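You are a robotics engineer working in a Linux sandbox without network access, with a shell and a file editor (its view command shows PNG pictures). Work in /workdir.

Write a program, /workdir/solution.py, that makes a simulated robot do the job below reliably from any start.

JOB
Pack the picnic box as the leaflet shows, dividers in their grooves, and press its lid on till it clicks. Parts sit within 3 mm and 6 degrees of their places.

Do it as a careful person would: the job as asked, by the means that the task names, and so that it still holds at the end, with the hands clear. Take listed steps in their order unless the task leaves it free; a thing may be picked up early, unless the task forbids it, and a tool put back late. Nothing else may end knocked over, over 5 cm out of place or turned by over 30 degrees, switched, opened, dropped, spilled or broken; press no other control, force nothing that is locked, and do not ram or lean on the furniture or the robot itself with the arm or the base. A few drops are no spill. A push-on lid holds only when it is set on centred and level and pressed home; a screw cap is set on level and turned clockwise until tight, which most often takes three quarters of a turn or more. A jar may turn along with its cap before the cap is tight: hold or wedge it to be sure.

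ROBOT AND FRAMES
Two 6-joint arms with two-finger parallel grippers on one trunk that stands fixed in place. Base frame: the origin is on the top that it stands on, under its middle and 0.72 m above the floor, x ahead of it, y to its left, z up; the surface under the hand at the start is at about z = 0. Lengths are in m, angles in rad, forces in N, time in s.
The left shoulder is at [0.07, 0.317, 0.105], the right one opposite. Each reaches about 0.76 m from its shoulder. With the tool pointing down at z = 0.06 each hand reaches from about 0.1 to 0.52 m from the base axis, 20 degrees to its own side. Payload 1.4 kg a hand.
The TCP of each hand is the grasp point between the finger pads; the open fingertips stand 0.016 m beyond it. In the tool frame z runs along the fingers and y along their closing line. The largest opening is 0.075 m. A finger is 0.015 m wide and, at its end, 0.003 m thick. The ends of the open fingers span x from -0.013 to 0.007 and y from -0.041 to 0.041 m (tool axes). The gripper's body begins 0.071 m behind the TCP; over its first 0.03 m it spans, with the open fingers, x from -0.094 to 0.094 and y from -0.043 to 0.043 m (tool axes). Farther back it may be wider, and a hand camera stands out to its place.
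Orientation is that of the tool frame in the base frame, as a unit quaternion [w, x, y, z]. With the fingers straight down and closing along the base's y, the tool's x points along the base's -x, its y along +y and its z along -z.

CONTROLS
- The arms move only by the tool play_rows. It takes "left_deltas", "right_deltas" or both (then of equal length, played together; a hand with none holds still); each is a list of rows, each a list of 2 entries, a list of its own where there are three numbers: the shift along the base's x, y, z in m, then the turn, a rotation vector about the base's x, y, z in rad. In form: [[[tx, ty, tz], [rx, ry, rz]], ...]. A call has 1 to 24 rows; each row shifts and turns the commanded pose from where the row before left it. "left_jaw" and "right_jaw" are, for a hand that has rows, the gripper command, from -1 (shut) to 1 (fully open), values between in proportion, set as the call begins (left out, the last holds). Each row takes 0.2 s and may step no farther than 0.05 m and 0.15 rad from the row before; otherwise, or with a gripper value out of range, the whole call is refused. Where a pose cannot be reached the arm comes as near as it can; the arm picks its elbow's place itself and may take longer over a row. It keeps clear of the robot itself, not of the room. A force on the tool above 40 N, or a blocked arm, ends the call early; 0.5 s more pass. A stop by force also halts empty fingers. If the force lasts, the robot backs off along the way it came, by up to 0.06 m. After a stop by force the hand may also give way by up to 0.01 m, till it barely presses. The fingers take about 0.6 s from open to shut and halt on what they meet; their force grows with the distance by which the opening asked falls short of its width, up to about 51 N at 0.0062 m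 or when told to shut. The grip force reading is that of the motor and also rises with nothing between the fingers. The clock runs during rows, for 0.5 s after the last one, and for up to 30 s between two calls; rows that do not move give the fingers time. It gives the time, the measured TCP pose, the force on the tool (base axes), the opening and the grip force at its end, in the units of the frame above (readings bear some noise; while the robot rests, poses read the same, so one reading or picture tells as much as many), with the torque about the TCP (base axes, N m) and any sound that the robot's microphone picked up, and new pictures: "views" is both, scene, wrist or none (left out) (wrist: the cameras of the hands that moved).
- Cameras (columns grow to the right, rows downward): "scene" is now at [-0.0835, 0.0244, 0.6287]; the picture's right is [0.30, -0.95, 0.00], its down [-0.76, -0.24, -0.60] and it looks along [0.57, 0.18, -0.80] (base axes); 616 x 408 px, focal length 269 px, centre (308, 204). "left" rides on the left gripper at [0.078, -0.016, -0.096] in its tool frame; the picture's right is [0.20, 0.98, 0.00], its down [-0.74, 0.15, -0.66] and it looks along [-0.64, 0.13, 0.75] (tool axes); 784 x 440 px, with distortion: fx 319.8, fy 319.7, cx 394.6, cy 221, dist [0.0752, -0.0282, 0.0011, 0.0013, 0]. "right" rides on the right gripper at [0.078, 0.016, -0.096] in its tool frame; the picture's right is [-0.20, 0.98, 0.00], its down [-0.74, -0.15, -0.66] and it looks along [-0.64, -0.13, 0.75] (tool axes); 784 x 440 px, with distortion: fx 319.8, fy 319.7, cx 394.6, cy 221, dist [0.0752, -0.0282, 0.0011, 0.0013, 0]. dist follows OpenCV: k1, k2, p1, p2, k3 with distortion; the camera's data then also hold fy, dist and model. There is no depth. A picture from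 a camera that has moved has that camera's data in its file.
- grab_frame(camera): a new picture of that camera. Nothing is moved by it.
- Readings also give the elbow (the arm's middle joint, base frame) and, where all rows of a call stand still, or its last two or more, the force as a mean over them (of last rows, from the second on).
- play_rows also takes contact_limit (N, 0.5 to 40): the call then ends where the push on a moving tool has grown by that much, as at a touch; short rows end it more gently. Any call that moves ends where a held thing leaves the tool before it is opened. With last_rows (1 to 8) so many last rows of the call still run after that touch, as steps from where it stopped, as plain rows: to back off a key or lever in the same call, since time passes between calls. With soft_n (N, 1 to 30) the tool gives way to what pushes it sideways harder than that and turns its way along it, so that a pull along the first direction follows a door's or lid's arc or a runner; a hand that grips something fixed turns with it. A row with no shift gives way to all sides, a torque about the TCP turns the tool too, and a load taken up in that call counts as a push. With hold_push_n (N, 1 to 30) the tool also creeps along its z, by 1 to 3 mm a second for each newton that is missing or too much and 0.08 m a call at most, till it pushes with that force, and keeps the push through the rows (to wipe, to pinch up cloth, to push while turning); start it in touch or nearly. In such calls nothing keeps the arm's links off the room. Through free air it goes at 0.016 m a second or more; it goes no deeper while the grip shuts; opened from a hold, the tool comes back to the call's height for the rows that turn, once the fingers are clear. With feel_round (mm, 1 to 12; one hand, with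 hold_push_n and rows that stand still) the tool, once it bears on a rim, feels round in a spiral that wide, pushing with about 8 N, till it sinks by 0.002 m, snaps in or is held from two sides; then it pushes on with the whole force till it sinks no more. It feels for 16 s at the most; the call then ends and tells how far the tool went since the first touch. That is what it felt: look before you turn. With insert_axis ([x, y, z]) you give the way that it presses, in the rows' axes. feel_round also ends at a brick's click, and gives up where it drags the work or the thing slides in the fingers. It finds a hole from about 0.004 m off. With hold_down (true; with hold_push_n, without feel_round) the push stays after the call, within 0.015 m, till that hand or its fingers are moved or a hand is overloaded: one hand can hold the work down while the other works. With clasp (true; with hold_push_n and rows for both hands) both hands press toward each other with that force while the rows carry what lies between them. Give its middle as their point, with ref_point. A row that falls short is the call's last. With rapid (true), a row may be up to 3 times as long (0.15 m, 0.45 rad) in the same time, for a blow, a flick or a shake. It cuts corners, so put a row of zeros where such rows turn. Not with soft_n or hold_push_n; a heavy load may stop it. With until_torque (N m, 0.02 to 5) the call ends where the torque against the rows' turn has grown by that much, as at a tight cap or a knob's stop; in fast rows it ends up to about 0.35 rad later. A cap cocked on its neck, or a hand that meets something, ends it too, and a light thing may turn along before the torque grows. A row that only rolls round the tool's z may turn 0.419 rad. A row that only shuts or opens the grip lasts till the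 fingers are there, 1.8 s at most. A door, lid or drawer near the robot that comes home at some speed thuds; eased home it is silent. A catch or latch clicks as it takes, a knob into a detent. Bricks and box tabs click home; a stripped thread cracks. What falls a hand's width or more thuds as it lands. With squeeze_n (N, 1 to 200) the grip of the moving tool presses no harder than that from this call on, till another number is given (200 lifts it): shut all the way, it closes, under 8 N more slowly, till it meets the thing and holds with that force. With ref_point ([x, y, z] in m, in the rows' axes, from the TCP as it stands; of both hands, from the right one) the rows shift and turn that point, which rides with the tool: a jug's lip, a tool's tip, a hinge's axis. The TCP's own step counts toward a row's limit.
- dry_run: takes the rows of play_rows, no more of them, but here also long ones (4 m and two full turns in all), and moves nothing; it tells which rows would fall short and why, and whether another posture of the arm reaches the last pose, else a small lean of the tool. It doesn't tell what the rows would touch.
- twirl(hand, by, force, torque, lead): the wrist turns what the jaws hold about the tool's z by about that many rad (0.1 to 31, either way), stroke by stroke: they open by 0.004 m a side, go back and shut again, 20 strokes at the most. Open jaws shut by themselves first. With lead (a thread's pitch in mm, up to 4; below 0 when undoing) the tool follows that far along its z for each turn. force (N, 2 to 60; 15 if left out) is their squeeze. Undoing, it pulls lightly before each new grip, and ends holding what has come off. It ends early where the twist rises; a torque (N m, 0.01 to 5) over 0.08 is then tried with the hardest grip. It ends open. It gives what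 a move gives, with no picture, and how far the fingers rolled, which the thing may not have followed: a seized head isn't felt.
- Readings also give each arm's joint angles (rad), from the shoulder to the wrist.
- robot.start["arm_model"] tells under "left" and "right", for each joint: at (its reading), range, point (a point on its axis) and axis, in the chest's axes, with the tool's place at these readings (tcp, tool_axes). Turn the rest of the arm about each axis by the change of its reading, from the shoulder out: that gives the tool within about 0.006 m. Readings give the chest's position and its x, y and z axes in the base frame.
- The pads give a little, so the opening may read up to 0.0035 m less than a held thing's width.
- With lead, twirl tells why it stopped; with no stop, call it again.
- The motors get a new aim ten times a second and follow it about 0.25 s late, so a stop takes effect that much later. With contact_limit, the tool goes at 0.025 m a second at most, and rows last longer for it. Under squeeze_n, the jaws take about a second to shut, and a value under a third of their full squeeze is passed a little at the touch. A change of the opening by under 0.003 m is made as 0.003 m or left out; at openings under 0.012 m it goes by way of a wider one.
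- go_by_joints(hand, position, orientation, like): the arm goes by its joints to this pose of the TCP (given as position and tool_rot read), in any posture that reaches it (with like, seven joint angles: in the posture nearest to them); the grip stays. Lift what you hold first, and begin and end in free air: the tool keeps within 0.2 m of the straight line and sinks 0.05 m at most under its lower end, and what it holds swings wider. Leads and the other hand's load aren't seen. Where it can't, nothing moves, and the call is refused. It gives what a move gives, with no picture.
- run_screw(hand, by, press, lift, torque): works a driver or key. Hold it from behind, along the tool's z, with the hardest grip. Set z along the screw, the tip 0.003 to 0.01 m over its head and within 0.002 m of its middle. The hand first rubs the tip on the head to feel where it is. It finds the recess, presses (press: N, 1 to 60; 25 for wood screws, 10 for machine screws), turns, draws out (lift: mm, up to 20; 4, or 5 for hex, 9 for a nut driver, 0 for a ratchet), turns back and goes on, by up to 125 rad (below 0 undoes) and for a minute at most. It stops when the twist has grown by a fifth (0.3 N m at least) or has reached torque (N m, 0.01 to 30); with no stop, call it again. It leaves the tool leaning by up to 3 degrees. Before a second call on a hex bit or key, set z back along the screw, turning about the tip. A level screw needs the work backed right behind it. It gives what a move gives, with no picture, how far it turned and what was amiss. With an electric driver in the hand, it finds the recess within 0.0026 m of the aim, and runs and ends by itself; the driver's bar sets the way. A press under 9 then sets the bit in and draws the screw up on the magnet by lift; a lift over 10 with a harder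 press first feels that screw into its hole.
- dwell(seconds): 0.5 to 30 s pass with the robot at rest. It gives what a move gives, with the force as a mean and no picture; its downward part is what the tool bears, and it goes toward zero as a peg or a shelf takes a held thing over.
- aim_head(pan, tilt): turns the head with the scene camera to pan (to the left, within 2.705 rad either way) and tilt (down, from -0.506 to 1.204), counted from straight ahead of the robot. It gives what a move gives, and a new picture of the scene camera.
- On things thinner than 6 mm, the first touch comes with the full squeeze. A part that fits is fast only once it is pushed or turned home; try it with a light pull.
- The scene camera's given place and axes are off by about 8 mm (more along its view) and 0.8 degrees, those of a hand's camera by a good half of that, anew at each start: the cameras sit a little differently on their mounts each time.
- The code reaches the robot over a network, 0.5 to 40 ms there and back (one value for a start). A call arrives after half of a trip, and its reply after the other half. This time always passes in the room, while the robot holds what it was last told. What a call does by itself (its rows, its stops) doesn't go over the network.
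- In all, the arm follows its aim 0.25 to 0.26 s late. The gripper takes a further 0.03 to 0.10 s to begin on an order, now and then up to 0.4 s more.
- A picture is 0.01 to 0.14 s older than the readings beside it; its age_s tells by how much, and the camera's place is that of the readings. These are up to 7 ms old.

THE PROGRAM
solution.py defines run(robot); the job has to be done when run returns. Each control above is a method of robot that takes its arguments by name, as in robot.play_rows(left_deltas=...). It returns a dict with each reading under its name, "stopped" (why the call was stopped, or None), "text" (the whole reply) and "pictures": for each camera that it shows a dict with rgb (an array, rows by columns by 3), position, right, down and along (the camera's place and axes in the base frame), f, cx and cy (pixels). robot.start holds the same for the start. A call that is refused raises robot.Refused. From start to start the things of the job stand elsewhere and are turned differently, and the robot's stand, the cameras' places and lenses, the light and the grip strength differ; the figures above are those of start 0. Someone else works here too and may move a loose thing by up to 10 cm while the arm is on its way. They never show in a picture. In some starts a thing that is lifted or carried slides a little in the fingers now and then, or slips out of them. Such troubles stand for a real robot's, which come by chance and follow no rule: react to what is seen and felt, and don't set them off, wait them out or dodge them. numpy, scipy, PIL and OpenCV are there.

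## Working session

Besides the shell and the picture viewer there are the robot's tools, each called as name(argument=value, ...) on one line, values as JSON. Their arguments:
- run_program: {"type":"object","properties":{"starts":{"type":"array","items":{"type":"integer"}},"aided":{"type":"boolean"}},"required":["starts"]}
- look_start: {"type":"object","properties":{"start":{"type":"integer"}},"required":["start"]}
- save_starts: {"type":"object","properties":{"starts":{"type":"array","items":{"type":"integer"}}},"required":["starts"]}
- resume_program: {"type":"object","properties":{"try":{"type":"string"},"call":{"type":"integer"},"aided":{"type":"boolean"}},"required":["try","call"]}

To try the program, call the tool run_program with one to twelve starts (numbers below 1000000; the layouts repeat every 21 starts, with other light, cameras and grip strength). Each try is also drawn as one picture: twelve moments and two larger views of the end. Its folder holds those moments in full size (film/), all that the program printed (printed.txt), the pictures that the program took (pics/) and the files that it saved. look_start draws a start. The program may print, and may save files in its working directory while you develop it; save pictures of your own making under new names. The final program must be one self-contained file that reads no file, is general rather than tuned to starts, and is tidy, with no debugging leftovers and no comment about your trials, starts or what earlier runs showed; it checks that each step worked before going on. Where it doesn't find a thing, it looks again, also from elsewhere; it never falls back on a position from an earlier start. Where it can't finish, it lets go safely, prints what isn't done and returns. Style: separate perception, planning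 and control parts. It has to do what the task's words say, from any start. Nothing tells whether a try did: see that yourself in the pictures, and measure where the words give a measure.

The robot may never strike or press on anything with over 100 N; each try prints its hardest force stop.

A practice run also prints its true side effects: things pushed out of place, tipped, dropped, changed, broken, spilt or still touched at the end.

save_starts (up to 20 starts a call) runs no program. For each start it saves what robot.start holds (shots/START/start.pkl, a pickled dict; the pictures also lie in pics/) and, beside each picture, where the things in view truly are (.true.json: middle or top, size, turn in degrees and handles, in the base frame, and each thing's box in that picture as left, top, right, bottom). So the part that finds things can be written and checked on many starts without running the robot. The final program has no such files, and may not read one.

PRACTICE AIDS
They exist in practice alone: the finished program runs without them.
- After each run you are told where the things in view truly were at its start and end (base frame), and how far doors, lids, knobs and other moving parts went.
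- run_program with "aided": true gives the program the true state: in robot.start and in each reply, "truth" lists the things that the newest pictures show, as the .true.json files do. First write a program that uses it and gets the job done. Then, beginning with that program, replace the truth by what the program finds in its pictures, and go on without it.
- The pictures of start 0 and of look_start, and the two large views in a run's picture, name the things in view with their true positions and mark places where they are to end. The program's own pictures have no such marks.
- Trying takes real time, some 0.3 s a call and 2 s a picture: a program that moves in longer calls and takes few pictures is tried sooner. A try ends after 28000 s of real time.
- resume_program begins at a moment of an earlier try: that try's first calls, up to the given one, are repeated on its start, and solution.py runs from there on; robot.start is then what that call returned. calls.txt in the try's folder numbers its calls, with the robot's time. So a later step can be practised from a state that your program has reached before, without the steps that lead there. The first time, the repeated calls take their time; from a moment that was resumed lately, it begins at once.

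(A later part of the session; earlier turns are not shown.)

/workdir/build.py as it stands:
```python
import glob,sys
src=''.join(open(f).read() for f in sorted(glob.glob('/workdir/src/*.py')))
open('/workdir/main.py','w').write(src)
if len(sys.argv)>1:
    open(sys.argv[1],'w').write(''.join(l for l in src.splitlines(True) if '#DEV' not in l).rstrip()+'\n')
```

```bash
cd /workdir && python3 build.py solution_fallback.py && wc solution_fallback.py && grep -n "cake" runs/036_start96/dev.txt | head -60
```

```text
  2357  15676 127224 solution_fallback.py
1:   0    0.0    11   look scene 4.6s mat 0.91/144 | trunk 0.74/23 | leaflet 0.90/105 | box found 1.96 0.93/45 | lid found 1.37 0.89/176 | long divider fou 0.75/40 | short divider fo 0.93/40 | roll found 1.80 1.00/23 | roll found 1.78 0.95/21 | roll found 1.71 0.87/38 | roll found 1.64 0.88/40 | blue cup found 1 0.95/38 | red cup found 2. 1.00/40 | pink cake found  0.95/39 | green cake found 0.97/32 | omelette found 1 1.00/40 | omelette found 1 0.95/40 | bottle found 1.7 0.94/47
16:  16   26.5    64   look left 0.4s mat 0.89/97 | box 0.95/41 | long divider 1.00/149 | omelette 0.96/47 | omelette 1.00/60 | bottle 0.97/74 | short divider fo 1.00/86 | pink cake found  1.00/27
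231: 187  243.7   606   look left 1.3s fingers 0.85/157 | mat 0.86/117 | WIDE | box 0.82/135 | long divider 0.75/24 | roll 0.93/46 | pink cake 0.96/81 | omelette 0.98/45 | WIDE | omelette 0.91/34
233: 189  247.9   616   look left 0.8s fingers 0.86/158 | mat 0.93/150 | WIDE | box 0.93/87 | long divider 1.00/17 | roll 0.99/70 | pink cake 0.94/65 | omelette 0.95/43
236: 192  251.7   624   look left 0.8s fingers 0.91/171 | mat 0.91/82 | box 0.86/111 | long divider 0.75/24 | roll 1.00/99 | pink cake 0.94/83 | omelette 0.96/46 | omelette 0.78/46
241: 195  256.1   637   look left 1.1s fingers 0.94/175 | mat 0.99/148 | box 0.87/208 | long divider 0.96/56 | roll 0.99/83 | pink cake 0.85/48 | omelette 1.00/50 | trunk 0.37/43
243: 198  260.2   650   look left 0.9s fingers 0.93/171 | mat 0.99/140 | box 0.81/188 | long divider 0.80/54 | roll 0.92/91 | pink cake 0.88/82 | omelette 1.00/54 | trunk 0.40/43
246: 200  262.9   657   look left 1.2s fingers 0.96/171 | mat 0.98/101 | box 0.81/177 | long divider 0.83/52 | short divider 0.98/45 | roll 0.93/98 | pink cake 0.85/78 | omelette 0.96/57 | trunk 0.46/39
367: 299  391.3   962   look left 2.0s REGAIN 0.67 0.58/174 | mat 0.58/174 | WIDE | box 0.93/95 | long divider 0.88/25 | WIDE | blue cup 0.89/79 | WIDE | lid 0.85/27 | green cake found 0.93/54
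369: 302  396.0   970   look left 0.5s mat 0.97/153 | box 0.96/83 | blue cup 0.90/91 | green cake 0.90/67 | lid 0.72/43
372: 304  398.4   975   look left 0.3s mat 0.80/149 | box 0.98/46 | blue cup 0.91/105 | green cake 0.87/63 | lid 0.68/44
381: 311  409.5   997   look left 0.3s mat 1.00/180 | box 0.99/229 | long divider 0.98/104 | blue cup 0.85/99 | green cake 0.97/31 | lid 0.94/50
394: 319  419.3  1019   look left 0.2s mat 0.99/159 | red cup 0.77/81 | pink cake 0.97/31
396: 322  422.1  1024   look left 0.2s mat 1.00/164 | red cup 0.78/90 | pink cake 1.00/24
408: 331  434.1  1047   look left 0.5s mat 1.00/177 | box 0.89/331 | long divider 0.97/102 | short divider 0.98/100 | red cup 0.82/94 | green cake 1.00/29 | lid 0.92/65
418: 336  440.6  1060 ===  pink cake
419: 336  440.6  1061 pick pink cake left [0.8 4.9] [132.4 205.2  22. ] tilt 0 True
421: 337  440.6  1064 pick pink cake left [ 1. 10.] [132.4 205.2  22. ] tilt 15 True
423: 340  446.0  1068   look left 0.2s mat 0.99/124 | box 1.00/18 | pink cake 1.00/43 | omelette 1.00/57
425: 343  449.0  1075   look left 0.2s mat 1.00/99 | pink cake 0.92/49 | omelette 1.00/65
428: 345  451.0  1078   look left 0.1s mat 0.99/68 | pink cake 0.91/56 | omelette 0.99/73
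438: 359  473.2  1112   look left 0.2s mat 1.00/199 | box 0.97/371 | long divider 0.98/63 | short divider 0.97/29 | pink cake 0.91/35
441: 361  475.2  1116   look left 0.4s mat 1.00/171 | box 0.98/309 | long divider 1.00/35 | short divider 0.93/30 | pink cake 1.00/35
444: 363  477.2  1121   look left 0.3s mat 1.00/173 | box 0.97/303 | long divider 1.00/34 | short divider 1.00/33 | pink cake 0.97/35
447: 365  479.0  1125   look left 0.2s mat 1.00/174 | box 0.97/290 | long divider 0.97/33 | short divider 0.91/33 | pink cake 0.97/35
450: 367  481.4  1131   look left 0.7s mat 1.00/129 | box 0.95/362 | long divider 0.88/57 | short divider 0.94/31 | pink cake 0.92/36 | omelette 0.97/35
453: 370  484.6  1136   look left 0.5s mat 1.00/165 | box 0.96/336 | long divider 1.00/42 | short divider 0.81/32 | pink cake 0.65/46
454: 370  484.6  1136 DONE pink cake 0.61 [ 0.6 -1.7  0.   0.   0.6 -0. ]
455: 370  484.6  1136 ===  pink cake
456: 370  484.6  1136 PACKED pink cake 0.61
457: 370  484.6  1136 ===  green cake
458: 370  484.6  1137 pick green cake left [ 0.7 10. ] [248.4 455.3  15.3] tilt 1 True
460: 373  489.5  1146   look left 0.6s mat 0.80/171 | box 0.94/170 | long divider 0.91/55 | short divider 0.97/34 | WIDE | green cake 0.87/45
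462: 376  493.0  1153   look left 1.0s mat 0.96/131 | WIDE | box 0.88/201 | long divider 0.98/62 | short divider 0.95/37 | green cake 0.91/53
465: 378  495.9  1160   look left 1.0s mat 0.85/123 | box 0.87/193 | long divider 0.92/59 | short divider 0.86/37 | green cake 0.83/59
472: 386  508.6  1184   look left 0.7s mat 1.00/211 | box 0.93/352 | long divider 0.99/112 | short divider 1.00/18 | green cake 0.78/45 | omelette 1.00/43
475: 388  511.1  1191   look left 0.6s mat 0.99/200 | box 0.90/378 | long divider 0.95/119 | short divider 0.96/28 | green cake 0.82/45 | omelette 0.93/46
478: 390  513.3  1197   look left 0.5s mat 1.00/203 | box 0.90/375 | long divider 0.96/117 | short divider 0.96/28 | green cake 0.91/44 | omelette 0.96/46
481: 392  515.3  1203   look left 0.3s mat 1.00/205 | box 0.90/345 | long divider 0.94/117 | short divider 0.90/29 | green cake 0.89/45 | omelette 1.00/46
484: 394  517.8  1210   look left 0.9s mat 1.00/165 | box 0.91/409 | long divider 0.97/127 | short divider 1.00/42 | green cake 0.75/32 | omelette 0.98/42
487: 396  520.2  1217   look left 0.7s mat 1.00/165 | box 0.91/390 | long divider 0.97/127 | short divider 0.98/44 | green cake 0.73/37 | omelette 0.89/44
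490: 399  523.5  1226   look left 0.6s mat 1.00/206 | box 0.91/412 | long divider 0.95/131 | short divider 0.96/49 | green cake 0.98/41 | omelette 0.89/37
491: 399  523.5  1226 DONE green cake 0.35 [-0.3 -1.   0.  -0.6  0.2 -0. ]
492: 399  523.5  1226 ===  green cake
493: 399  523.5  1226 PACKED green cake 0.35
598: 479  630.6  1448   look left 0.9s mat 1.00/147 | box 0.95/474 | long divider 0.98/123 | short divider 0.95/77 | roll 0.97/31 | roll 0.97/34 | roll 0.94/36 | roll 0.96/49 | blue cup 0.91/69 | red cup 0.64/73 | pink cake 0.84/31 | green cake 0.88/42 | omelette 0.85/52 | WIDE | omelette 0.87/39 | bottle 0.89/66 | lid 0.97/134
600: 482  635.4  1454   look left 0.5s mat 1.00/166 | box 0.92/307 | long divider 1.00/97 | short divider 0.93/42 | roll 0.89/54 | roll 0.86/58 | roll 0.90/68 | roll 0.88/42 | blue cup 0.88/43 | red cup 0.63/46 | pink cake 0.70/27 | green cake 0.92/26 | omelette 0.91/35 | omelette 0.91/55 | bottle 0.86/64
```

```bash
cd /workdir && sed -n 418,473p runs/036_start96/dev.txt | cut -c1-200; ls runs/036_start96; sed -n 343,362p runs/036_start96/calls.txt | cut -c1-220
```

```text
 336  440.6  1060 ===  pink cake
 336  440.6  1061 pick pink cake left [0.8 4.9] [132.4 205.2  22. ] tilt 0 True
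 337  440.6  1063 BARRED left hand would fall short: row 9 (row 9: the arm would meet the robot's body; short by 0.031 m and 0.0 rad; no clear posture reac
 337  440.6  1064 pick pink cake left [ 1. 10.] [132.4 205.2  22. ] tilt 15 True
 339  446.0  1067    travel [  1.2   1.2  -1.1 -10.    3.2  -7.4]
 340  446.0  1068   look left 0.2s mat 0.99/124 | box 1.00/18 | pink cake 1.00/43 | omelette 1.00/57
 342  449.0  1073    slide [ 0.1  0.6  0.1  2.2 -1.5 -0.3] [ 0.1  0.5 -0.3]
 343  449.0  1075   look left 0.2s mat 1.00/99 | pink cake 0.92/49 | omelette 1.00/65
 343  449.0  1075    miss [ 0.6 -0.3  0.1 -2.3 -0.1  5.1]
 344  451.0  1077    slide [ 0.6 -1.1 -0.5 -3.5 -2.5 -4.3] [-0.9  0.7 -0.6]
 345  451.0  1078   look left 0.1s mat 0.99/68 | pink cake 0.91/56 | omelette 0.99/73
 345  451.0  1078    miss [-1.   0.5  0.8 -0.4  5.7  1.6]
 346  453.4  1082  nip 10.4 1 5.7 6.8
 348  456.6  1087  nip 10.4 1 7.1 5.6
 350  459.8  1092  nip 10.4 1 8.8 18.4
 352  462.7  1096  nip 10.4 1 5.3 1.3
 354  465.5  1100  nip 10.4 1 5.3 0.8
 356  468.2  1104    slide [ 0.4 -0.1 -0.8  1.7 -1.6 -6.2] [ 0.5 -0.3 -1.4]
 357  468.2  1104 bring room 3.983023099558933
 358  473.2  1110    travel [ 1.3  1.3  1.7  8.5 -4.6 -2.3]
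 359  473.2  1112   look left 0.2s mat 1.00/199 | box 0.97/371 | long divider 0.98/63 | short divider 0.97/29 | pink cake 0.91/35
 359  473.2  1112    entry [0. 0. 0.]
 360  475.2  1115    slide [-1.4  0.3 -0.6  0.1 -0.4 -3.2] [-0.6  0.4 -1.3]
 361  475.2  1116   look left 0.4s mat 1.00/171 | box 0.98/309 | long divider 1.00/35 | short divider 0.93/30 | pink cake 1.00/35
 361  475.2  1116    miss [ 1.4 -1.1  1.1 -1.9  3.7  0.2]
 362  477.2  1119    slide [-0.1 -0.7  0.6 -0.8 -1.   2.9] [-0.7  0.5 -1.3]
 363  477.2  1121   look left 0.3s mat 1.00/173 | box 0.97/303 | long divider 1.00/34 | short divider 1.00/33 | pink cake 0.97/35
 363  477.2  1121    miss [ 0.   0.7 -1.  -1.3  4.1 -2.9]
 364  479.0  1123    slide [ 0.4 -0.8 -0.  -0.7 -2.6  4.7] [-2.  -0.1 -0.2]
 365  479.0  1125   look left 0.2s mat 1.00/174 | box 0.97/290 | long divider 0.97/33 | short divider 0.91/33 | pink cake 0.97/35
 365  479.0  1125    miss [-0.4  0.8 -0.2 -0.7  3.6 -5.9]
 366  481.4  1129    slide [-0.8 -0.3  0.8  2.5  4.2 -1.5] [-0.6  1.5  0.6]
 367  481.4  1131   look left 0.7s mat 1.00/129 | box 0.95/362 | long divider 0.88/57 | short divider 0.94/31 | pink cake 0.92/36 | omelette 0.97/35
 367  481.4  1131    miss [ 0.9 -0.5 -0.5 -2.3 -2.7  1.2]
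 369  484.6  1135    slide [-0.4  0.4 -0.9 -0.2 -5.1 -3.5] [-0.5  0.1 -1. ]
 370  484.6  1136   look left 0.5s mat 1.00/165 | box 0.96/336 | long divider 1.00/42 | short divider 0.81/32 | pink cake 0.65/46
 370  484.6  1136 DONE pink cake 0.61 [ 0.6 -1.7  0.   0.   0.6 -0. ]
 370  484.6  1136 ===  pink cake
 370  484.6  1136 PACKED pink cake 0.61
 370  484.6  1136 ===  green cake
 370  484.6  1137 pick green cake left [ 0.7 10. ] [248.4 455.3  15.3] tilt 1 True
 372  489.5  1143    travel [-0.6 -3.1 -1.3 -5.3 -1.7  7.3]
 373  489.5  1146   look left 0.6s mat 0.80/171 | box 0.94/170 | long divider 0.91/55 | short divider 0.97/34 | WIDE | green cake 0.87/45
 375  493.0  1151    slide [-0.5 -0.6  0.3 -1.   4.1  0.4] [0.5 0.7 0.2]
 376  493.0  1153   look left 1.0s mat 0.96/131 | WIDE | box 0.88/201 | long divider 0.98/62 | short divider 0.95/37 | green cake 0.91/53
 376  493.0  1153    miss [ 1.3  0.4 -0.1  5.3 -8.9 17.3]
 377  495.9  1158    slide [ 0.4  0.5 -0.1  2.   0.3 -3.2] [-0.6 -0.4  0.2]
 378  495.9  1160   look left 1.0s mat 0.85/123 | box 0.87/193 | long divider 0.92/59 | short divider 0.86/37 | green cake 0.83/59
 378  495.9  1160    miss [-0.9 -0.1  0.2 -3.5 -0.8 14.1]
 379  499.3  1165  nip 10.8 1 6.5 6.1
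 381  502.0  1169  nip 10.8 1 2.5 1.2
 383  504.8  1174    slide [ 0.7 -1.3 -1.1  4.1 -0.2 -0.2] [ 0.6  0.3 -1.3]
 384  504.8  1175 bring room 4.86171255659211
 385  508.6  1182    travel [ 0.8  1.6  1.   1.2  3.1 -3. ]
 386  508.6  1184   look left 0.7s mat 1.00/211 | box 0.93/352 | long divider 0.99/112 | short divider 1.00/18 | green cake 0.78/45 | omelette 1.00/43
 386  508.6  1184    entry [0. 0. 0.]
calls.txt
dev.txt
film
film.png
log.pkl
pics
printed.txt
snap
solution.py
343 449.1 s grab_frame
344 451.0 s play_rows
345 451.0 s grab_frame
346 453.4 s play_rows
347 454.3 s play_rows
348 456.6 s play_rows
349 457.5 s play_rows
350 459.8 s play_rows
351 460.8 s play_rows
352 462.7 s play_rows
353 463.6 s play_rows
354 465.5 s play_rows
355 466.2 s play_rows
356 468.2 s play_rows
357 468.2 s dry_run
358 473.2 s play_rows
359 473.2 s grab_frame
360 475.2 s play_rows
361 475.2 s grab_frame
362 477.2 s play_rows
```

```bash
cd /workdir; cat rec.py | head -120
```

```text
"""dev recorder: logs calls, snapshots the scene before each observe, checkpoints the packer."""
import pickle,io,os,time,sys,numpy as np
import main as M,cv2
cv2.setNumThreads(1)
np.set_printoptions(linewidth=200,suppress=True,precision=1)
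SHARED={n:v for n,v in vars(M).items() if isinstance(v,(M.Kind,M.Solid))}
for n,v in list(SHARED.items()):
    if isinstance(v,M.Kind):
        SHARED[n+'.solids']=v.solids
IDS={id(v):n for n,v in SHARED.items()}
class P(pickle.Pickler):
    def persistent_id(s,o):
        if id(o) in IDS: return IDS[id(o)]
        if isinstance(o,Rec): return 'robot'
        if isinstance(o,(M.Picture,M.Match)): return 'none'
class U(pickle.Unpickler):
    robot=None
    def persistent_load(s,k): return s.robot if k=='robot' else None if k=='none' else SHARED[k]
def save(o,f):
    with open(f,'wb') as h: P(h,4).dump(o)
def load(f,robot=None):
    u=U(open(f,'rb'));u.robot=robot;o=u.load()
    sc=o[0] if isinstance(o,tuple) else o.scene
    for h in sc.hands.values(): h.solids=M.finger_solids(h.width)
    for t in sc.things:
        t.solids=t.kind.solids;t.__dict__.setdefault('reversal',0.)
    if not hasattr(sc,'trunk'): sc.trunk=M.Thing(sc.belief,M.TRUNK);sc.trunk.put(np.eye(4),M.spread(20,.01));sc.things.append(sc.trunk)
    sc.__dict__.setdefault('hints',{});sc.__dict__.setdefault('unsearched',np.ones(len(M.AROUND_MAT)))
    return o
EVENTS=('take','leave','jostle','lose','refute')
class Abort(Exception): pass
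class Rec:
    setbacks=0;limit=99;calls=99999
    def __init__(s,robot,n=0):
        s.r=robot;s.start=robot.start;s.Refused=robot.Refused;s.n=n;s.clock=0;s.depth=0;os.makedirs('snap',exist_ok=True);s.f=open('log.pkl','wb');s.truth=robot.start.get('truth');s.keep('start',{},robot.start)
    def keep(s,name,kw,r):
        q={k:v for k,v in r.items() if k!='pictures'};pickle.dump((s.n,name,kw,q),s.f);s.f.flush();s.clock=r.get('clock',s.clock);s.truth=r.get('truth',s.truth)
    def __getattr__(s,name):
        def call(**kw):
            r=getattr(s.r,name)(**kw);s.n+=1;s.keep(name,kw,r);return r
        return call
def install(rec):
    out=open('dev.txt','w');t0=time.time()
    def log(*a):
        print(f'{rec.n:4d} {rec.clock:6.1f} {time.time()-t0:5.0f}',*a,file=out,flush=True)
        rec.setbacks+=a[0]=='SETBACK'
        if a[0]=='=== ' and (rec.setbacks>=rec.limit or rec.n>rec.calls): raise Abort
    M.log=log
    obs=M.Scene.observe
    def observe(sc,name,data):
        save((sc,name,data,rec.truth),f'snap/{rec.n:04d}{name[0]}.pkl');t=time.process_time();obs(sc,name,data)
        log('  look',name,f'{time.process_time()-t:.1f}s',' | '.join(f'{k[:16]} {m.support:.2f}/{m.count}' if m else k for k,m in sc.fits if m or k=='WIDE'))
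    M.Scene.observe=observe
    for nm in EVENTS:
        def wrap(nm,f):
            def g(sc,*a):
                rec.depth+=1
                if rec.depth==1: pickle.dump((rec.n,'event',nm,[('T',sc.things.index(x)) if isinstance(x,M.Thing) else ('H',x.name) if isinstance(x,M.Hand) else ('V',x) for x in a]),rec.f)
                try: return f(sc,*a)
                finally: rec.depth-=1
            return g
        if hasattr(M.Scene,nm): setattr(M.Scene,nm,wrap(nm,getattr(M.Scene,nm)))
    def checkpoint(pk,thing):
        log('=== ',thing.kind.name);save(pk,f'snap/cp{rec.n:04d}.pkl')
    M.checkpoint=checkpoint
    return log
def start_no():
    import re
    for p in [os.getcwd()]+list(os.environ.values()):
        m=re.search(r'start(\d+)',p)
        if m: return int(m[1])
def run(robot,resume=None,only=None,limit=9,calls=900):
    rec=Rec(robot,int(resume[-8:-4]) if resume else 0);rec.limit=limit;rec.calls=calls;log=install(rec)
    try:
        if resume:
            pk=load(resume,rec);pk.finish()
        elif only is not None:
            pk=M.Packer(rec);pk.reviewed=True;pk.reviews=9;M.Packer.review=lambda s: s.locate(s.scene.box)
            for t in pk.scene.parts: t.packed=not any(k in t.kind.name for k in only)
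            pk.run()
        else: M.run(rec)
    except Abort: print('ABORT')
    finally: log('end')
```

```bash
cd /workdir && for b in src_bak1 src_bak2; do echo == $b; grep -n -A26 "def close" $b/f_control.py; done; cat jw.py | head -40
```

```text
== src_bak1
159:    def close(self, width, squeeze):
160-        """Shut the fingers on something of a width: with a force, or else step by step until it is slightly dented."""
161-        if squeeze:
162-            return self.play(still=1, opening=0, squeeze_n=squeeze)
163-        for dent in (-0.6, 3.2, 6.3, 9.4):
164-            with contextlib.suppress(Setback):      # food that gives is easily mistaken for food that has gone
165-                self.play(still=2, opening=width - dent * MM, squeeze_n=200)
166-            log(" dent", dent, self.hand.width * 1e3, self.hand.grip)  #DEV
167-            if dent > 0 and (self.hand.grip > 1.2 or self.holds(width)):
168-                return
169-
170-    def holds(self, width):
171-        """Whether the fingers bear on something of about this width."""
172-        forces = [self.hand.grip]
173-        while np.mean(forces) < 1.2 and len(forces) < 3:
174-            with contextlib.suppress(Setback):
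175-                self.play(still=1)
176-            forces.append(self.hand.grip)
177-        log(" holds", self.hand.width * 1e3, width * 1e3, forces)  #DEV
178-        return np.mean(forces) > 0.5 and 0.5 * width < self.hand.width < 1.2 * width + 3 * MM
179-
180-
181-# ======================================================================================
182-# Control: the job
183-# ======================================================================================
184-
185-class Packer:
--
201:    def closed(self):
202-        return any(arm.snapped for arm in self.arms.values())
203-
204-    def run(self):
205-        self.scene.observe("scene", self.robot.start["pictures"]["scene"])
206-        self.finish()
207-
208-    def finish(self):
209-        while (thing := self.upcoming()) and self.attempts[thing] < self.ATTEMPTS:
210-            checkpoint(self, thing)  #DEV
211-            self.attempts[thing] += 1
212-            try:
213-                self.advance(thing)
214-            except Setback as setback:
215-                print("Setback with the %s: %s" % (thing.kind.name, setback))
216-                log("SETBACK", setback)  #DEV
217-        self.withdraw()
218-        undone = [t.kind.name for t in self.scene.parts if not t.packed or self.planner.misfit(t) > 1]
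219-        undone += ["lid"] * (not self.closed)
220-        print("Not done: " + ", ".join(undone) if undone else "The box is packed and its lid has clicked home.")
221-
222-    def leeway(self, thing):
223-        """The share of the tolerance that a part may use up: little at first, more once it has been set right."""
224-        return max(min(0.5 + 0.17 * self.placings[thing], 1.2), 0.95 * (self.reviews > 0))
225-
226-    def upcoming(self):
227-        """The thing to deal with next; the box itself stands for a look at it from both sides."""
== src_bak2
176:    def close(self, width, squeeze):
177-        """Shut the fingers on something of a width, with a force or else till it is slightly dented; tells if they hold it."""
178-        if squeeze:
179-            self.play(still=1, opening=0, squeeze_n=squeeze)
180-            return self.holds(width)
181-        start, force = self.hand.width, 1
182-        for tries_left in range(4, -1, -1):
183-            self.work_jaws(shift(z=0.2 * MM) @ self.command, self.command, opening=0, squeeze_n=force)
184-            dent = width - self.hand.width
185-            log(" nip", "%.1f" % ((start - width) * 1e3), force, "%.1f" % (dent * 1e3), self.hand.grip)  #DEV
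186-            if dent > width / 3:
187-                return False
188-            if (1.5 * MM < dent < 4.6 * MM and self.hand.grip < 3.5) or not tries_left:
189-                break
190-            force = min(self.hand.grip + 0.6, 3) if dent < 0 and self.hand.grip > 1.3 else 1
191-            self.work_jaws(opening=max(start, width + RUN_UPS[0]), squeeze_n=200)
192-        self.work_jaws(opening=self.hand.width + 0.2 * MM, squeeze_n=200)
193-        return dent > 1.5 * MM or self.holds(width)
194-
195-    def holds(self, width):
196-        """Whether the fingers bear on something of about this width."""
197-        forces = [self.hand.grip]
198-        while np.mean(forces) < 1.2 and len(forces) < 3:
199-            self.work_jaws()
200-            forces.append(self.hand.grip)
201-        log(" holds", self.hand.width * 1e3, width * 1e3, forces)  #DEV
202-        return np.mean(forces) > 0.5 and 0.5 * width < self.hand.width < 1.2 * width + 3 * MM
--
225:    def closed(self):
226-        return any(arm.snapped for arm in self.arms.values())
227-
228-    def run(self):
229-        self.scene.observe("scene", self.robot.start["pictures"]["scene"])
230-        self.finish()
231-
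232-    def finish(self):
233-        while (thing := self.upcoming()) and self.attempts[thing] < self.ATTEMPTS:
234-            checkpoint(self, thing)  #DEV
235-            self.attempts[thing] += 1
236-            try:
237-                self.advance(thing)
238-            except Setback as setback:
239-                print("Setback with the %s: %s" % (thing.kind.name, setback))
240-                log("SETBACK", setback)  #DEV
241-        self.withdraw()
242-        undone = [t.kind.name for t in self.scene.parts if not t.packed or self.planner.misfit(t) > 1]
243-        undone += ["lid"] * (not self.closed)
244-        print("Not done: " + ", ".join(undone) if undone else "The box is packed and its lid has clicked home.")
245-
246-    def leeway(self, thing):
247-        """The share of the tolerance that a part may use up: little at first, more once it has been set right."""
248-        return max(min(0.5 + 0.17 * self.placings[thing], 1.2), 0.95 * (self.reviews > 0))
249-
250-    def upcoming(self):
251-        """The thing to deal with next; the box itself stands for a look at it from both sides."""
"""jw.py run first last: jaw commands and readings"""
import sys;from ld import *
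a=[int(x) for x in sys.argv[2:]]
for n,nm,kw,q in load(sys.argv[1]):
    if a[0]<=n<=a[1] and nm=='play_rows':
        h='left' if 'left_deltas' in kw else 'right';j=kw.get(h+'_jaw')
        print(n,h[0],len(kw[h+'_deltas']),'ask %.1f'%((j+1)*37.5) if j is not None else '',kw.get('squeeze_n',''),'w %.1f F %.1f'%(q[h+'_grip_width']*1e3,q[h+'_gripper_force']),'z %.0f'%(q[h+'_position'][2]*1e3),(q['stopped'] or '')[:50],q['clock'])
```

```bash
cd /workdir && cat > a.py <<'E'
import glob,re,collections,numpy as np
rows=[]
for d in sorted(glob.glob('runs/03[2-6]_*')):
    cur=None;seq=[]
    for l in open(d+'/dev.txt'):
        p=l.split()
        if len(p)>4 and p[3]=='pick': cur=' '.join(p[4:6]) if p[5]=='cake' else p[4]
        if len(p)>4 and p[3]=='nip': rows.append((d[5:],cur,*map(float,p[4:8])))
by=collections.defaultdict(list)
for r in rows: by[(r[1].split()[-1],round(r[2]/3+.5-.5+.0) )].append(r)
for k in sorted(by):
    a=np.array([r[2:] for r in by[k]]);print(k,len(a),'runup %.1f'%a[:,0].mean(),np.histogram(a[:,2],np.arange(-2,11))[0])
for r in rows:
    if 'cake' in r[1] and (r[4]>4.6): print(r)
E
python3 a.py
```

```text
('cake', 1) 11 runup 4.2 [0 0 0 0 4 0 3 2 0 1 1 0]
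('cake', 2) 24 runup 5.5 [0 0 0 0 5 0 7 3 8 1 0 0]
('cake', 3) 59 runup 10.0 [ 0  0  0  1 34  3  3 11  3  3  1  0]
('cake', 4) 54 runup 10.8 [ 0  0  0  3 16  5 12 11  6  1  0  0]
('omelette', 2) 8 runup 4.8 [0 0 6 1 1 0 0 0 0 0 0 0]
('omelette', 3) 31 runup 10.2 [ 0  0  0  4 24  1  1  1  0  0  0  0]
('omelette', 4) 50 runup 10.7 [ 0  0  2 23 22  0  0  3  0  0  0  0]
('roll', 1) 1 runup 4.2 [0 0 0 0 1 0 0 0 0 0 0 0]
('roll', 2) 7 runup 5.4 [0 0 0 1 4 0 1 1 0 0 0 0]
('roll', 3) 103 runup 10.1 [ 0  0  0 20 76  2  0  3  1  0  0  0]
('roll', 4) 110 runup 10.7 [ 0  0  2 21 74  1  2  9  1  0  0  0]
('033_start15', 'pink cake', 11.1, 1.0, 5.8, 3.6)
('033_start15', 'pink cake', 11.1, 1.0, 5.8, 3.6)
('033_start20', 'pink cake', 10.2, 1.0, 6.6, 5.6)
('033_start4', 'pink cake', 10.4, 1.0, 6.0, 3.3)
('033_start8', 'green cake', 10.2, 1.0, 5.2, 2.5)
('034_start19', 'green cake', 4.6, 1.0, 7.0, 8.5)
('034_start19', 'green cake', 4.6, 1.0, 6.0, 3.0)
('034_start19', 'green cake', 4.6, 1.0, 4.7, 1.8)
('034_start69', 'green cake', 10.9, 1.0, 5.7, 3.3)
('034_start70', 'pink cake', 10.9, 1.0, 6.4, 4.1)
('034_start70', 'pink cake', 10.9, 1.0, 5.7, 3.4)
('034_start70', 'pink cake', 10.9, 1.0, 5.2, 3.0)
('034_start70', 'pink cake', 10.9, 1.0, 6.4, 4.6)
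('034_start75', 'green cake', 10.7, 1.0, 6.6, 15.1)
('034_start75', 'green cake', 10.7, 1.0, 5.6, 3.0)
('034_start75', 'green cake', 10.7, 1.0, 6.0, 3.8)
('034_start75', 'green cake', 10.7, 1.0, 5.8, 2.7)
('034_start75', 'green cake', 4.6, 1.0, 5.1, 1.4)
('034_start75', 'green cake', 4.6, 1.0, 4.8, 2.2)
('034_start75', 'green cake', 4.6, 1.0, 6.6, 4.1)
('034_start75', 'green cake', 4.6, 1.0, 6.6, 3.7)
('034_start75', 'green cake', 4.6, 1.0, 6.1, 2.3)
('034_start80', 'pink cake', 10.4, 1.0, 5.9, 3.0)
('035_start85', 'green cake', 4.6, 1.0, 6.0, 3.3)
('035_start85', 'green cake', 4.6, 1.0, 6.0, 3.0)
('035_start86', 'pink cake', 10.7, 1.0, 5.5, 3.7)
('035_start91', 'pink cake', 10.8, 1.0, 5.6, 3.0)
('035_start91', 'pink cake', 10.8, 1.0, 6.0, 3.3)
('035_start91', 'pink cake', 10.8, 1.0, 5.6, 3.1)
('035_start91', 'green cake', 7.6, 1.0, 5.6, 3.0)
('035_start92', 'pink cake', 7.5, 1.0, 6.6, 3.2)
('035_start92', 'pink cake', 7.5, 1.0, 6.8, 4.5)
('035_start92', 'pink cake', 7.5, 1.0, 4.8, 14.4)
('035_start92', 'pink cake', 7.5, 1.0, 5.5, 3.7)
('035_start95', 'pink cake', 11.0, 1.0, 4.7, 1.5)
('035_start95', 'green cake', 10.6, 1.0, 7.3, 17.4)
('036_start102', 'pink cake', 10.2, 1.0, 5.0, 1.6)
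('036_start102', 'pink cake', 10.2, 1.0, 7.0, 3.9)
('036_start102', 'pink cake', 10.2, 1.0, 7.8, 1.3)
('036_start102', 'pink cake', 10.2, 1.0, 5.4, 1.3)
('036_start102', 'pink cake', 10.2, 1.0, 5.8, 1.8)
('036_start103', 'pink cake', 4.1, 1.0, 7.4, 15.4)
('036_start103', 'pink cake', 4.1, 1.0, 8.4, 10.8)
('036_start103', 'pink cake', 4.1, 1.0, 5.5, 2.2)
('036_start103', 'pink cake', 4.1, 1.0, 5.3, 2.0)
('036_start103', 'green cake', 4.9, 1.0, 4.8, 1.9)
('036_start114', 'pink cake', 7.9, 1.0, 5.5, 3.3)
('036_start114', 'pink cake', 7.9, 1.0, 5.8, 3.1)
('036_start114', 'pink cake', 10.6, 1.0, 5.7, 2.7)
('036_start114', 'green cake', 10.2, 1.0, 6.2, 4.6)
('036_start114', 'green cake', 5.0, 1.0, 5.6, 3.3)
('036_start96', 'pink cake', 10.4, 1.0, 5.7, 6.8)
('036_start96', 'pink cake', 10.4, 1.0, 7.1, 5.6)
('036_start96', 'pink cake', 10.4, 1.0, 8.8, 18.4)
('036_start96', 'pink cake', 10.4, 1.0, 5.3, 1.3)
('036_start96', 'pink cake', 10.4, 1.0, 5.3, 0.8)
('036_start96', 'green cake', 10.8, 1.0, 6.5, 6.1)
```

```bash
cd /workdir && grep -l broken runs/*/printed.txt | head; cat > a.py <<'E'
import glob,re,collections,numpy as np
for d in sorted(glob.glob('runs/0*')):
    cur=None;seq=[]
    try: f=open(d+'/dev.txt')
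    except: continue
    for l in f:
        p=l.split()
        if len(p)>5 and p[3]=='pick':
            cur=' '.join(p[4:6]) if p[5]=='cake' else p[4]
            if seq: print(d[5:],seq);seq=[]
        if len(p)>4 and p[3]=='dent' and cur and 'cake' in cur: seq.append((p[0],p[4],'%.1f'%float(p[5]),p[6]))
    if seq: print(d[5:],seq)
E
python3 a.py | cut -c1-200 | tail -70; grep -n "CAKE\|cake" src/b_parts.py
```

```text
022_start14 [('317', '-0.6', '30.6', '0.0'), ('318', '3.2', '26.7', '0.5')]
022_start14 [('344', '-0.6', '30.6', '0.0'), ('345', '3.2', '26.1', '0.3'), ('348', '6.3', '23.7', '0.1'), ('351', '9.4', '19.8', '3.1')]
022_start14 [('380', '-0.6', '30.0', '0.1'), ('381', '3.2', '27.0', '0.0'), ('384', '6.3', '22.8', '2.0')]
022_start14 [('416', '-0.6', '30.9', '0.0'), ('417', '3.2', '27.0', '0.1'), ('420', '6.3', '23.4', '2.0')]
022_start5 [('382', '-0.6', '30.7', '0.2'), ('383', '3.2', '26.7', '0.0'), ('386', '6.3', '22.3', '2.2')]
139:def cake(name, paint):
169:PINK_CAKE, GREEN_CAKE = cake("pink cake", "pink"), cake("green cake", "lime")
179:DIVIDERS, CAKES = (LONG_DIVIDER, SHORT_DIVIDER), (PINK_CAKE, GREEN_CAKE)
186:        (BLUE_CUP, -63.8, -24.8, 0), (RED_CUP, -12.8, -24.8, 0), (PINK_CAKE, -63.8, -24.8, 0), (GREEN_CAKE, -12.8, -24.8, 0),
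```

```bash
cd /workdir && cat src/b_parts.py | sed -n 60,200p; python3 jw.py 36.96 344 356;  python3 jw.py 36.96 378 384
```

```text
        other.offset = offset
        return other

    def warped(self, warp):
        """A copy for the eye, deformed by an affine map."""
        other, back = copy.copy(self), inverse(warp)
        other.points, other.edges = carry(warp, self.points), carry(warp, self.edges)
        other.sides, other.planes = self.sides @ back[:3, :3], self.planes @ back
        other.mouth = self.mouth and self.mouth.warped(warp)
        return other

    def distance(self, points):
        """Signed distance of points from the surface."""
        z = points[..., 2]
        hx, hy, r, x, y = (np.interp(z, self.layers[:, 0], c) for c in self.layers.T[1:])
        side = _corner_distance(abs(points[..., 0] - x) - hx + r, abs(points[..., 1] - y) - hy + r) - r
        if self.wall:
            side = abs(side + self.wall / 2) - self.wall / 2
        return _corner_distance(side, np.maximum(z - self.high[2], self.low[2] - z))

    def blocks(self, eye, points, margin):
        """Which sight lines from the eye to the points pass through this piece."""
        room = margin - self.planes[:, :3] @ eye - self.planes[:, 3]
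        rate = (points - eye) @ self.planes[:, :3].T
        with np.errstate(divide="ignore", invalid="ignore"):
            reach = room / rate
        enter, leave = np.where(rate < 0, reach, 0).max(1), np.where(rate > 0, reach, 1).min(1).clip(max=1)
        hit = enter < leave
        if self.wall:
            hit &= (leave < 1) | (self.distance(eye + (points - eye) * enter[:, None]) < 2 * margin + 0.5 * MM)
        return hit


def _corner_distance(a, b):
    return np.hypot(a.clip(0), b.clip(0)) + np.maximum(a, b).clip(max=0)


def block(paint, hx, hy, low, high, corner=0.0, edge=0.0, **more):
    """A box or cylinder whose top and bottom edges are rounded by edge."""
    arc = [(edge * (1 - np.cos(a)), edge * (1 - np.sin(a))) for a in np.linspace(0, np.pi / 2, 4 if edge else 1)]
    rows = [(low + up, cut) for up, cut in arc] + [(high - up, cut) for up, cut in arc[::-1]]
    return Solid(paint, [(z, hx - cut, hy - cut, max(corner - cut, 0)) for z, cut in rows], **more)


def lathe(paint, profile, **more):
    return Solid(paint, [(z, r, r, r) for z, r in profile], **more)


@dataclass(eq=False)
class Kind:
    """A sort of thing. Its origin is the middle of its foot; a flat one is held across its y axis."""
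    name: str
    solids: list
    is_round: bool = False
    topples: tuple = ()     # angles about its y axis at which it can also rest
    bites: tuple = ()       # heights in mm at which the pads may take it, the best first
    squeeze: float = 0.0    # grip force in N; soft food has none set, and is held by a slight dent

    def __post_init__(self):
        self.points = np.vstack([s.points for s in self.solids])
        self.half = self.points.max(0)[:2]
        self.height = self.points[:, 2].max()
        self.middle = np.array([0, 0, self.height / 2])
        self.radius = norm(self.points - self.middle).max()
        self.flip = shift(*self.middle) @ turn(1, np.pi) @ shift(*-self.middle)
        self.small = self.radius < 35 * MM
        self.mark = max(self.solids, key=lambda s: (s.paint in PAINTS, s.high[2]))    # the piece it is spotted by


def divider(name, paint, half):
    layers = [(0, half, 0.6, 0), (0.9, half, 1.4, 0), (21.2, half, 1.4, 0), (34, half - 11.9, 1.4, 0)]
    return Kind(name, [Solid(paint, layers, gloss=0.4)], bites=(22, 26), squeeze=40)


def cup(name, paint):
    flutes, floor = lathe("clear", [(0, 17), (23, 22.4)], wall=4), lathe("floor", [(0.5, 16), (1.5, 16)])
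    return Kind(name, [lathe(paint, [(0, 18), (22.7, 23.3)], wall=1.1), flutes, floor], True, bites=(14, 18), squeeze=4)


def cake(name, paint):
    profile = [(0, 12.5), (1, 13.4), (5, 14.3), (12, 14.9), (20, 14.6), (24.9, 14), (27.8, 12.6), (29.75, 10.2), (30.75, 4)]
    return Kind(name, [lathe(paint, profile)], True, (90,), (17, 22, 24, 25.5))


def lid_rim():
    """Four bars, each the hull of the skirt that goes over the box and the flange that rests on it."""
    section = [(0, 0, 1.5), (6, 0, 5.6), (8.2, 0, 5.6), (9, 1.2, 5.6)]
    bars = []
    for side in (-1, 1):
        bars.append(Solid("rim", [(z, 96.7, (b - a) / 2, 0, 0, side * (72.7 - (a + b) / 2)) for z, a, b in section]))
        bars.append(Solid("rim", [(z, (b - a) / 2, 70.9, 0, side * (98.9 - (a + b) / 2), 0) for z, a, b in section]))
    return bars


# Pieces painted "plain" or "floor" hide what lies behind them but are not fitted; "clear" ones are only obstacles.
MAT = Kind("mat", [block("mat", 400, 150, 0, 6)])
LEAFLET = Kind("leaflet", [block("paper", 209, 1, 0, 297)])
RACK = Kind("rack", [block("plain", 102, 42, 0, 12)])
CLOTH = Kind("cloth", [block("clear", 65, 65, 0, 45, 65, 20)], True)
RIBS = [(89.6, 19, 2.4, 4.5), (-89.6, 19, 2.4, 4.5), (15.8, 12.2, 4.5, 2.8), (15.8, -63.5, 4.5, 2.5)]
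SHELL = [(0.8, 2.5), (1.1, 1.4), (1.9, 0.6), (3, 0.3), (25, 0), (25.5, 0.15), (25.85, 0.5), (26, 1)]      # (z, inset)
BOX = Kind("box", [Solid("yellow", [(z, 95 - k, 69 - k, 6 - k) for z, k in SHELL], wall=3), block("floor", 91, 65, 0, 4)]
           + [block("floor", hx, hy, 3, 25, at=(x, y)) for x, y, hx, hy in RIBS])
LID = Kind("lid", [block("yellow", 25, 8, 30.8, 49, 3.2, 3.2), *lid_rim(), block("clear", 96, 70, 9, 31)],
           bites=(40, 43, 45.5), squeeze=45)
LONG_DIVIDER, SHORT_DIVIDER = divider("long divider", "green", 91.5), divider("short divider", "orange", 41)
ROLL = Kind("roll", [block("dark", 17.85, 17.85, 0, 29.75, 17.85, 0.4, capped=True), lathe("rice", [(29.65, 16.9), (29.75, 16.9)])],
            True, (90,), (17, 21, 23, 25))
BLUE_CUP, RED_CUP = cup("blue cup", "blue"), cup("red cup", "red")
PINK_CAKE, GREEN_CAKE = cake("pink cake", "pink"), cake("green cake", "lime")
OMELETTE = Kind("omelette", [block("yellow", 9.55, 21.1, 0, 29, 5, 4.8, blends=True)], False, (90,), (16, 20, 23))
BOTTLE = Kind("bottle", [lathe("dark", [(0, 9.2), (1.1, 10.3), (26, 10.3), (28, 8)]),
                         lathe("red", [(28, 6.9), (38, 6.9), (39, 6)])], True, (90,), (18, 22), 10)
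TRUNK = Kind("trunk", [block("mat", 50, 50, 0, 45, 50), block("plain", 35, 35, 45, 60, 8), block("clear", 42, 42, 45, 90, 42),
                       Solid("plain", [(60, 25, 25, 20, 0, 0), (500, 18, 18, 5, -110, 0)]), block("clear", 26, 26, 90, 600, 26)])
FOOT = [block("clear", 64, 64, 0, 150, 64), block("clear", 45, 105, 0, 15)]
COUNTER = block("clear", 1200, 300, 0, 210, at=(0, 660))    # the kitchen units behind the table, in the mat's frame
FLOOR, CUP_FLOOR = 4 * MM, 4 * MM
LID_HOLLOW = np.array([93, 67]) * MM
DIVIDERS, CAKES = (LONG_DIVIDER, SHORT_DIVIDER), (PINK_CAKE, GREEN_CAKE)
RACK_FLOOR = 9 * MM
AROUND_MAT = np.mgrid[-0.45:0.46:0.03, -0.3:0.19:0.03, 0.02:0.03].reshape(3, -1).T     # where parts are looked for

# The leaflet, in its order: (part, place along and across the box in mm, turn in degrees).
PLAN = [(LONG_DIVIDER, 0, 19, 0), (SHORT_DIVIDER, 15.8, -24.5, 90),
        (ROLL, -63, 44.2, 0), (ROLL, -21, 44.2, 0), (ROLL, 21, 44.2, 0), (ROLL, 63, 44.2, 0),
        (BLUE_CUP, -63.8, -24.8, 0), (RED_CUP, -12.8, -24.8, 0), (PINK_CAKE, -63.8, -24.8, 0), (GREEN_CAKE, -12.8, -24.8, 0),
        (OMELETTE, 32.1, -24.8, 0), (OMELETTE, 54, -24.8, 0), (BOTTLE, 79.2, -24.8, 0)]

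# A finger's section along the tool's z, in mm: (z, back x, front x, inner y, outer y).
FINGER = np.array([(-62, -92, 7, 3.2, 24), (-47, -64, 7, 3.3, 23), (-32.4, -48, 5.7, 2.1, 16.9),
                   (-11.5, -29, 5.7, 0.7, 8), (2, -16.5, 5.7, -0.1, 5.5), (15.8, -3.2, 5.7, -0.1, 2.8)])
PALM = block("plain", 50, 46, -95, -62, at=(-45, 0))
LIMBS = [(1, block("plain", 33, 33, -50, 200, 33)), (1, block("plain", 50, 50, 170, 310, 50)),       # (link, piece)
         (2, block("plain", 50, 50, -50, 290, 50)), (3, block("plain", 60, 60, -110, 50, 60)),
         (5, block("plain", 90, 50, -110, 0, 20, at=(-70, 0)))]
OPEN = 75 * MM
BITE = np.array([-1.3, 0, 10.5]) * MM   # the spot on the pads that is brought to a part


def finger_solids(width):
344 l 6   w 39.6 F 0.1 z 39  451.0
346 l 2 ask 0.0 1 w 23.5 F 6.8 z 39  453.4
347 l 1 ask 39.6 200 w 39.3 F 0.1 z 39  454.3
348 l 2 ask 0.0 1 w 22.1 F 5.6 z 39  456.6
349 l 1 ask 39.6 200 w 40.0 F 0.2 z 39  457.5
350 l 2 ask 0.0 1 w 20.4 F 18.4 z 40  459.8
351 l 1 ask 39.6 200 w 39.8 F 0.0 z 40  460.8
352 l 2 ask 0.0 1 w 23.9 F 1.3 z 40  462.7
353 l 1 ask 39.6 200 w 39.9 F 0.0 z 40  463.6
354 l 2 ask 0.0 1 w 23.9 F 0.8 z 40  465.5
355 l 1 ask 24.1 200 w 23.9 F 0.4 z 40  466.2
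356 l 7   w 23.9 F 1.2 z 101  468.2
379 l 2 ask 0.0 1 w 22.7 F 6.1 z 36  499.3
380 l 1 ask 40.0 200 w 39.6 F 0.1 z 36  500.2
381 l 2 ask 0.0 1 w 26.7 F 1.2 z 37  502.0
382 l 1 ask 26.9 200 w 26.7 F 1.0 z 37  502.7
383 l 8   w 26.7 F 0.7 z 106  504.8
```

```bash
cd /workdir && ls runs | cut -c1-3 | uniq -c | tr '\n' ' '; for r in 022 023 024 025 026 027 028 029 030 031; do for d in runs/${r}_*; do echo $d; grep -A14 "def close" $d/solution.py | head -3; head -c 300 $d/solution.py | tail -c 150; break; done; done 2>/dev/null | head -60
```

```text
      1 002       1 004       1 005       1 006       1 007       1 008       1 009       1 010       1 011       1 012       3 013       6 014       6 015       1 016       4 017       4 018       4 019       6 020       2 021       3 022      12 023       6 024       2 025       6 026       6 027       6 028       4 029       6 030       6 031       2 032       6 033       8 034      12 035      12 036 runs/022_start1
import sys; sys.path.insert(0,'/workdir')
import rec
def run(robot): rec.run(robot)
runs/023_start10
    def close(arm,width,squeeze):
        if squeeze: return old(arm,width,squeeze)
        h=arm.hand.name;R=arm.robot
   def close(arm,width,squeeze):
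        if squeeze: return old(arm,width,squeeze)
        h=arm.hand.name;R=arm.robot
        def go(w,n,**k):
      runs/024_start10
    def close(arm,width,squeeze):
        h=arm.hand.name;R=arm.robot;thing=cur[0]
        def go(w,n,**k):
pick2(pk,thing):
        cur[:]=[thing];return pick(pk,thing)
    M.Packer.pick=pick2
    def close(arm,width,squeeze):
        h=arm.hand.name;R=arm.runs/025_start11
    def close(arm,width,squeeze):
        h=arm.hand.name;R=robot;out=[];sg=[1]
        def go(w,n,move=0,**k):
ose(arm,width,squeeze):
        h=arm.hand.name;R=robot;out=[];sg=[1]
        def go(w,n,move=0,**k):
            if w is not None: k[h+'_jaw']=2*w/.0runs/026_start10
    def close(arm,width,squeeze):
        h=arm.hand.name;R=arm.robot;thing=cur[0]
        def go(w,n,**k):
pick2(pk,thing):
        cur[:]=[thing];return pick(pk,thing)
    M.Packer.pick=pick2
    def close(arm,width,squeeze):
        h=arm.hand.name;R=arm.runs/027_start10
    def close(arm,width,squeeze):
        h=arm.hand.name;R=arm.robot;thing=cur[0]
        def go(w,n,**k):
pick2(pk,thing):
        cur[:]=[thing];return pick(pk,thing)
    M.Packer.pick=pick2
    def close(arm,width,squeeze):
        h=arm.hand.name;R=arm.runs/028_start1
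import sys; sys.path.insert(0,'/workdir')
import rec
def run(robot): rec.run(robot)
runs/029_start10
un(robot):
    old=M.Packer.pick
    def pick(self,thing):
        if thing.kind.squeeze: return old(self,thing)
        arm, move = self.approach(thiruns/030_start10
    def close(arm,width,squeeze):
        h=arm.hand.name;R=arm.robot;thing=cur[0]
        if 'cake' in thing.kind.name: width-=.0006
pick2(pk,thing):
        cur[:]=[thing];return pick(pk,thing)
    M.Packer.pick=pick2
    def close(arm,width,squeeze):
```

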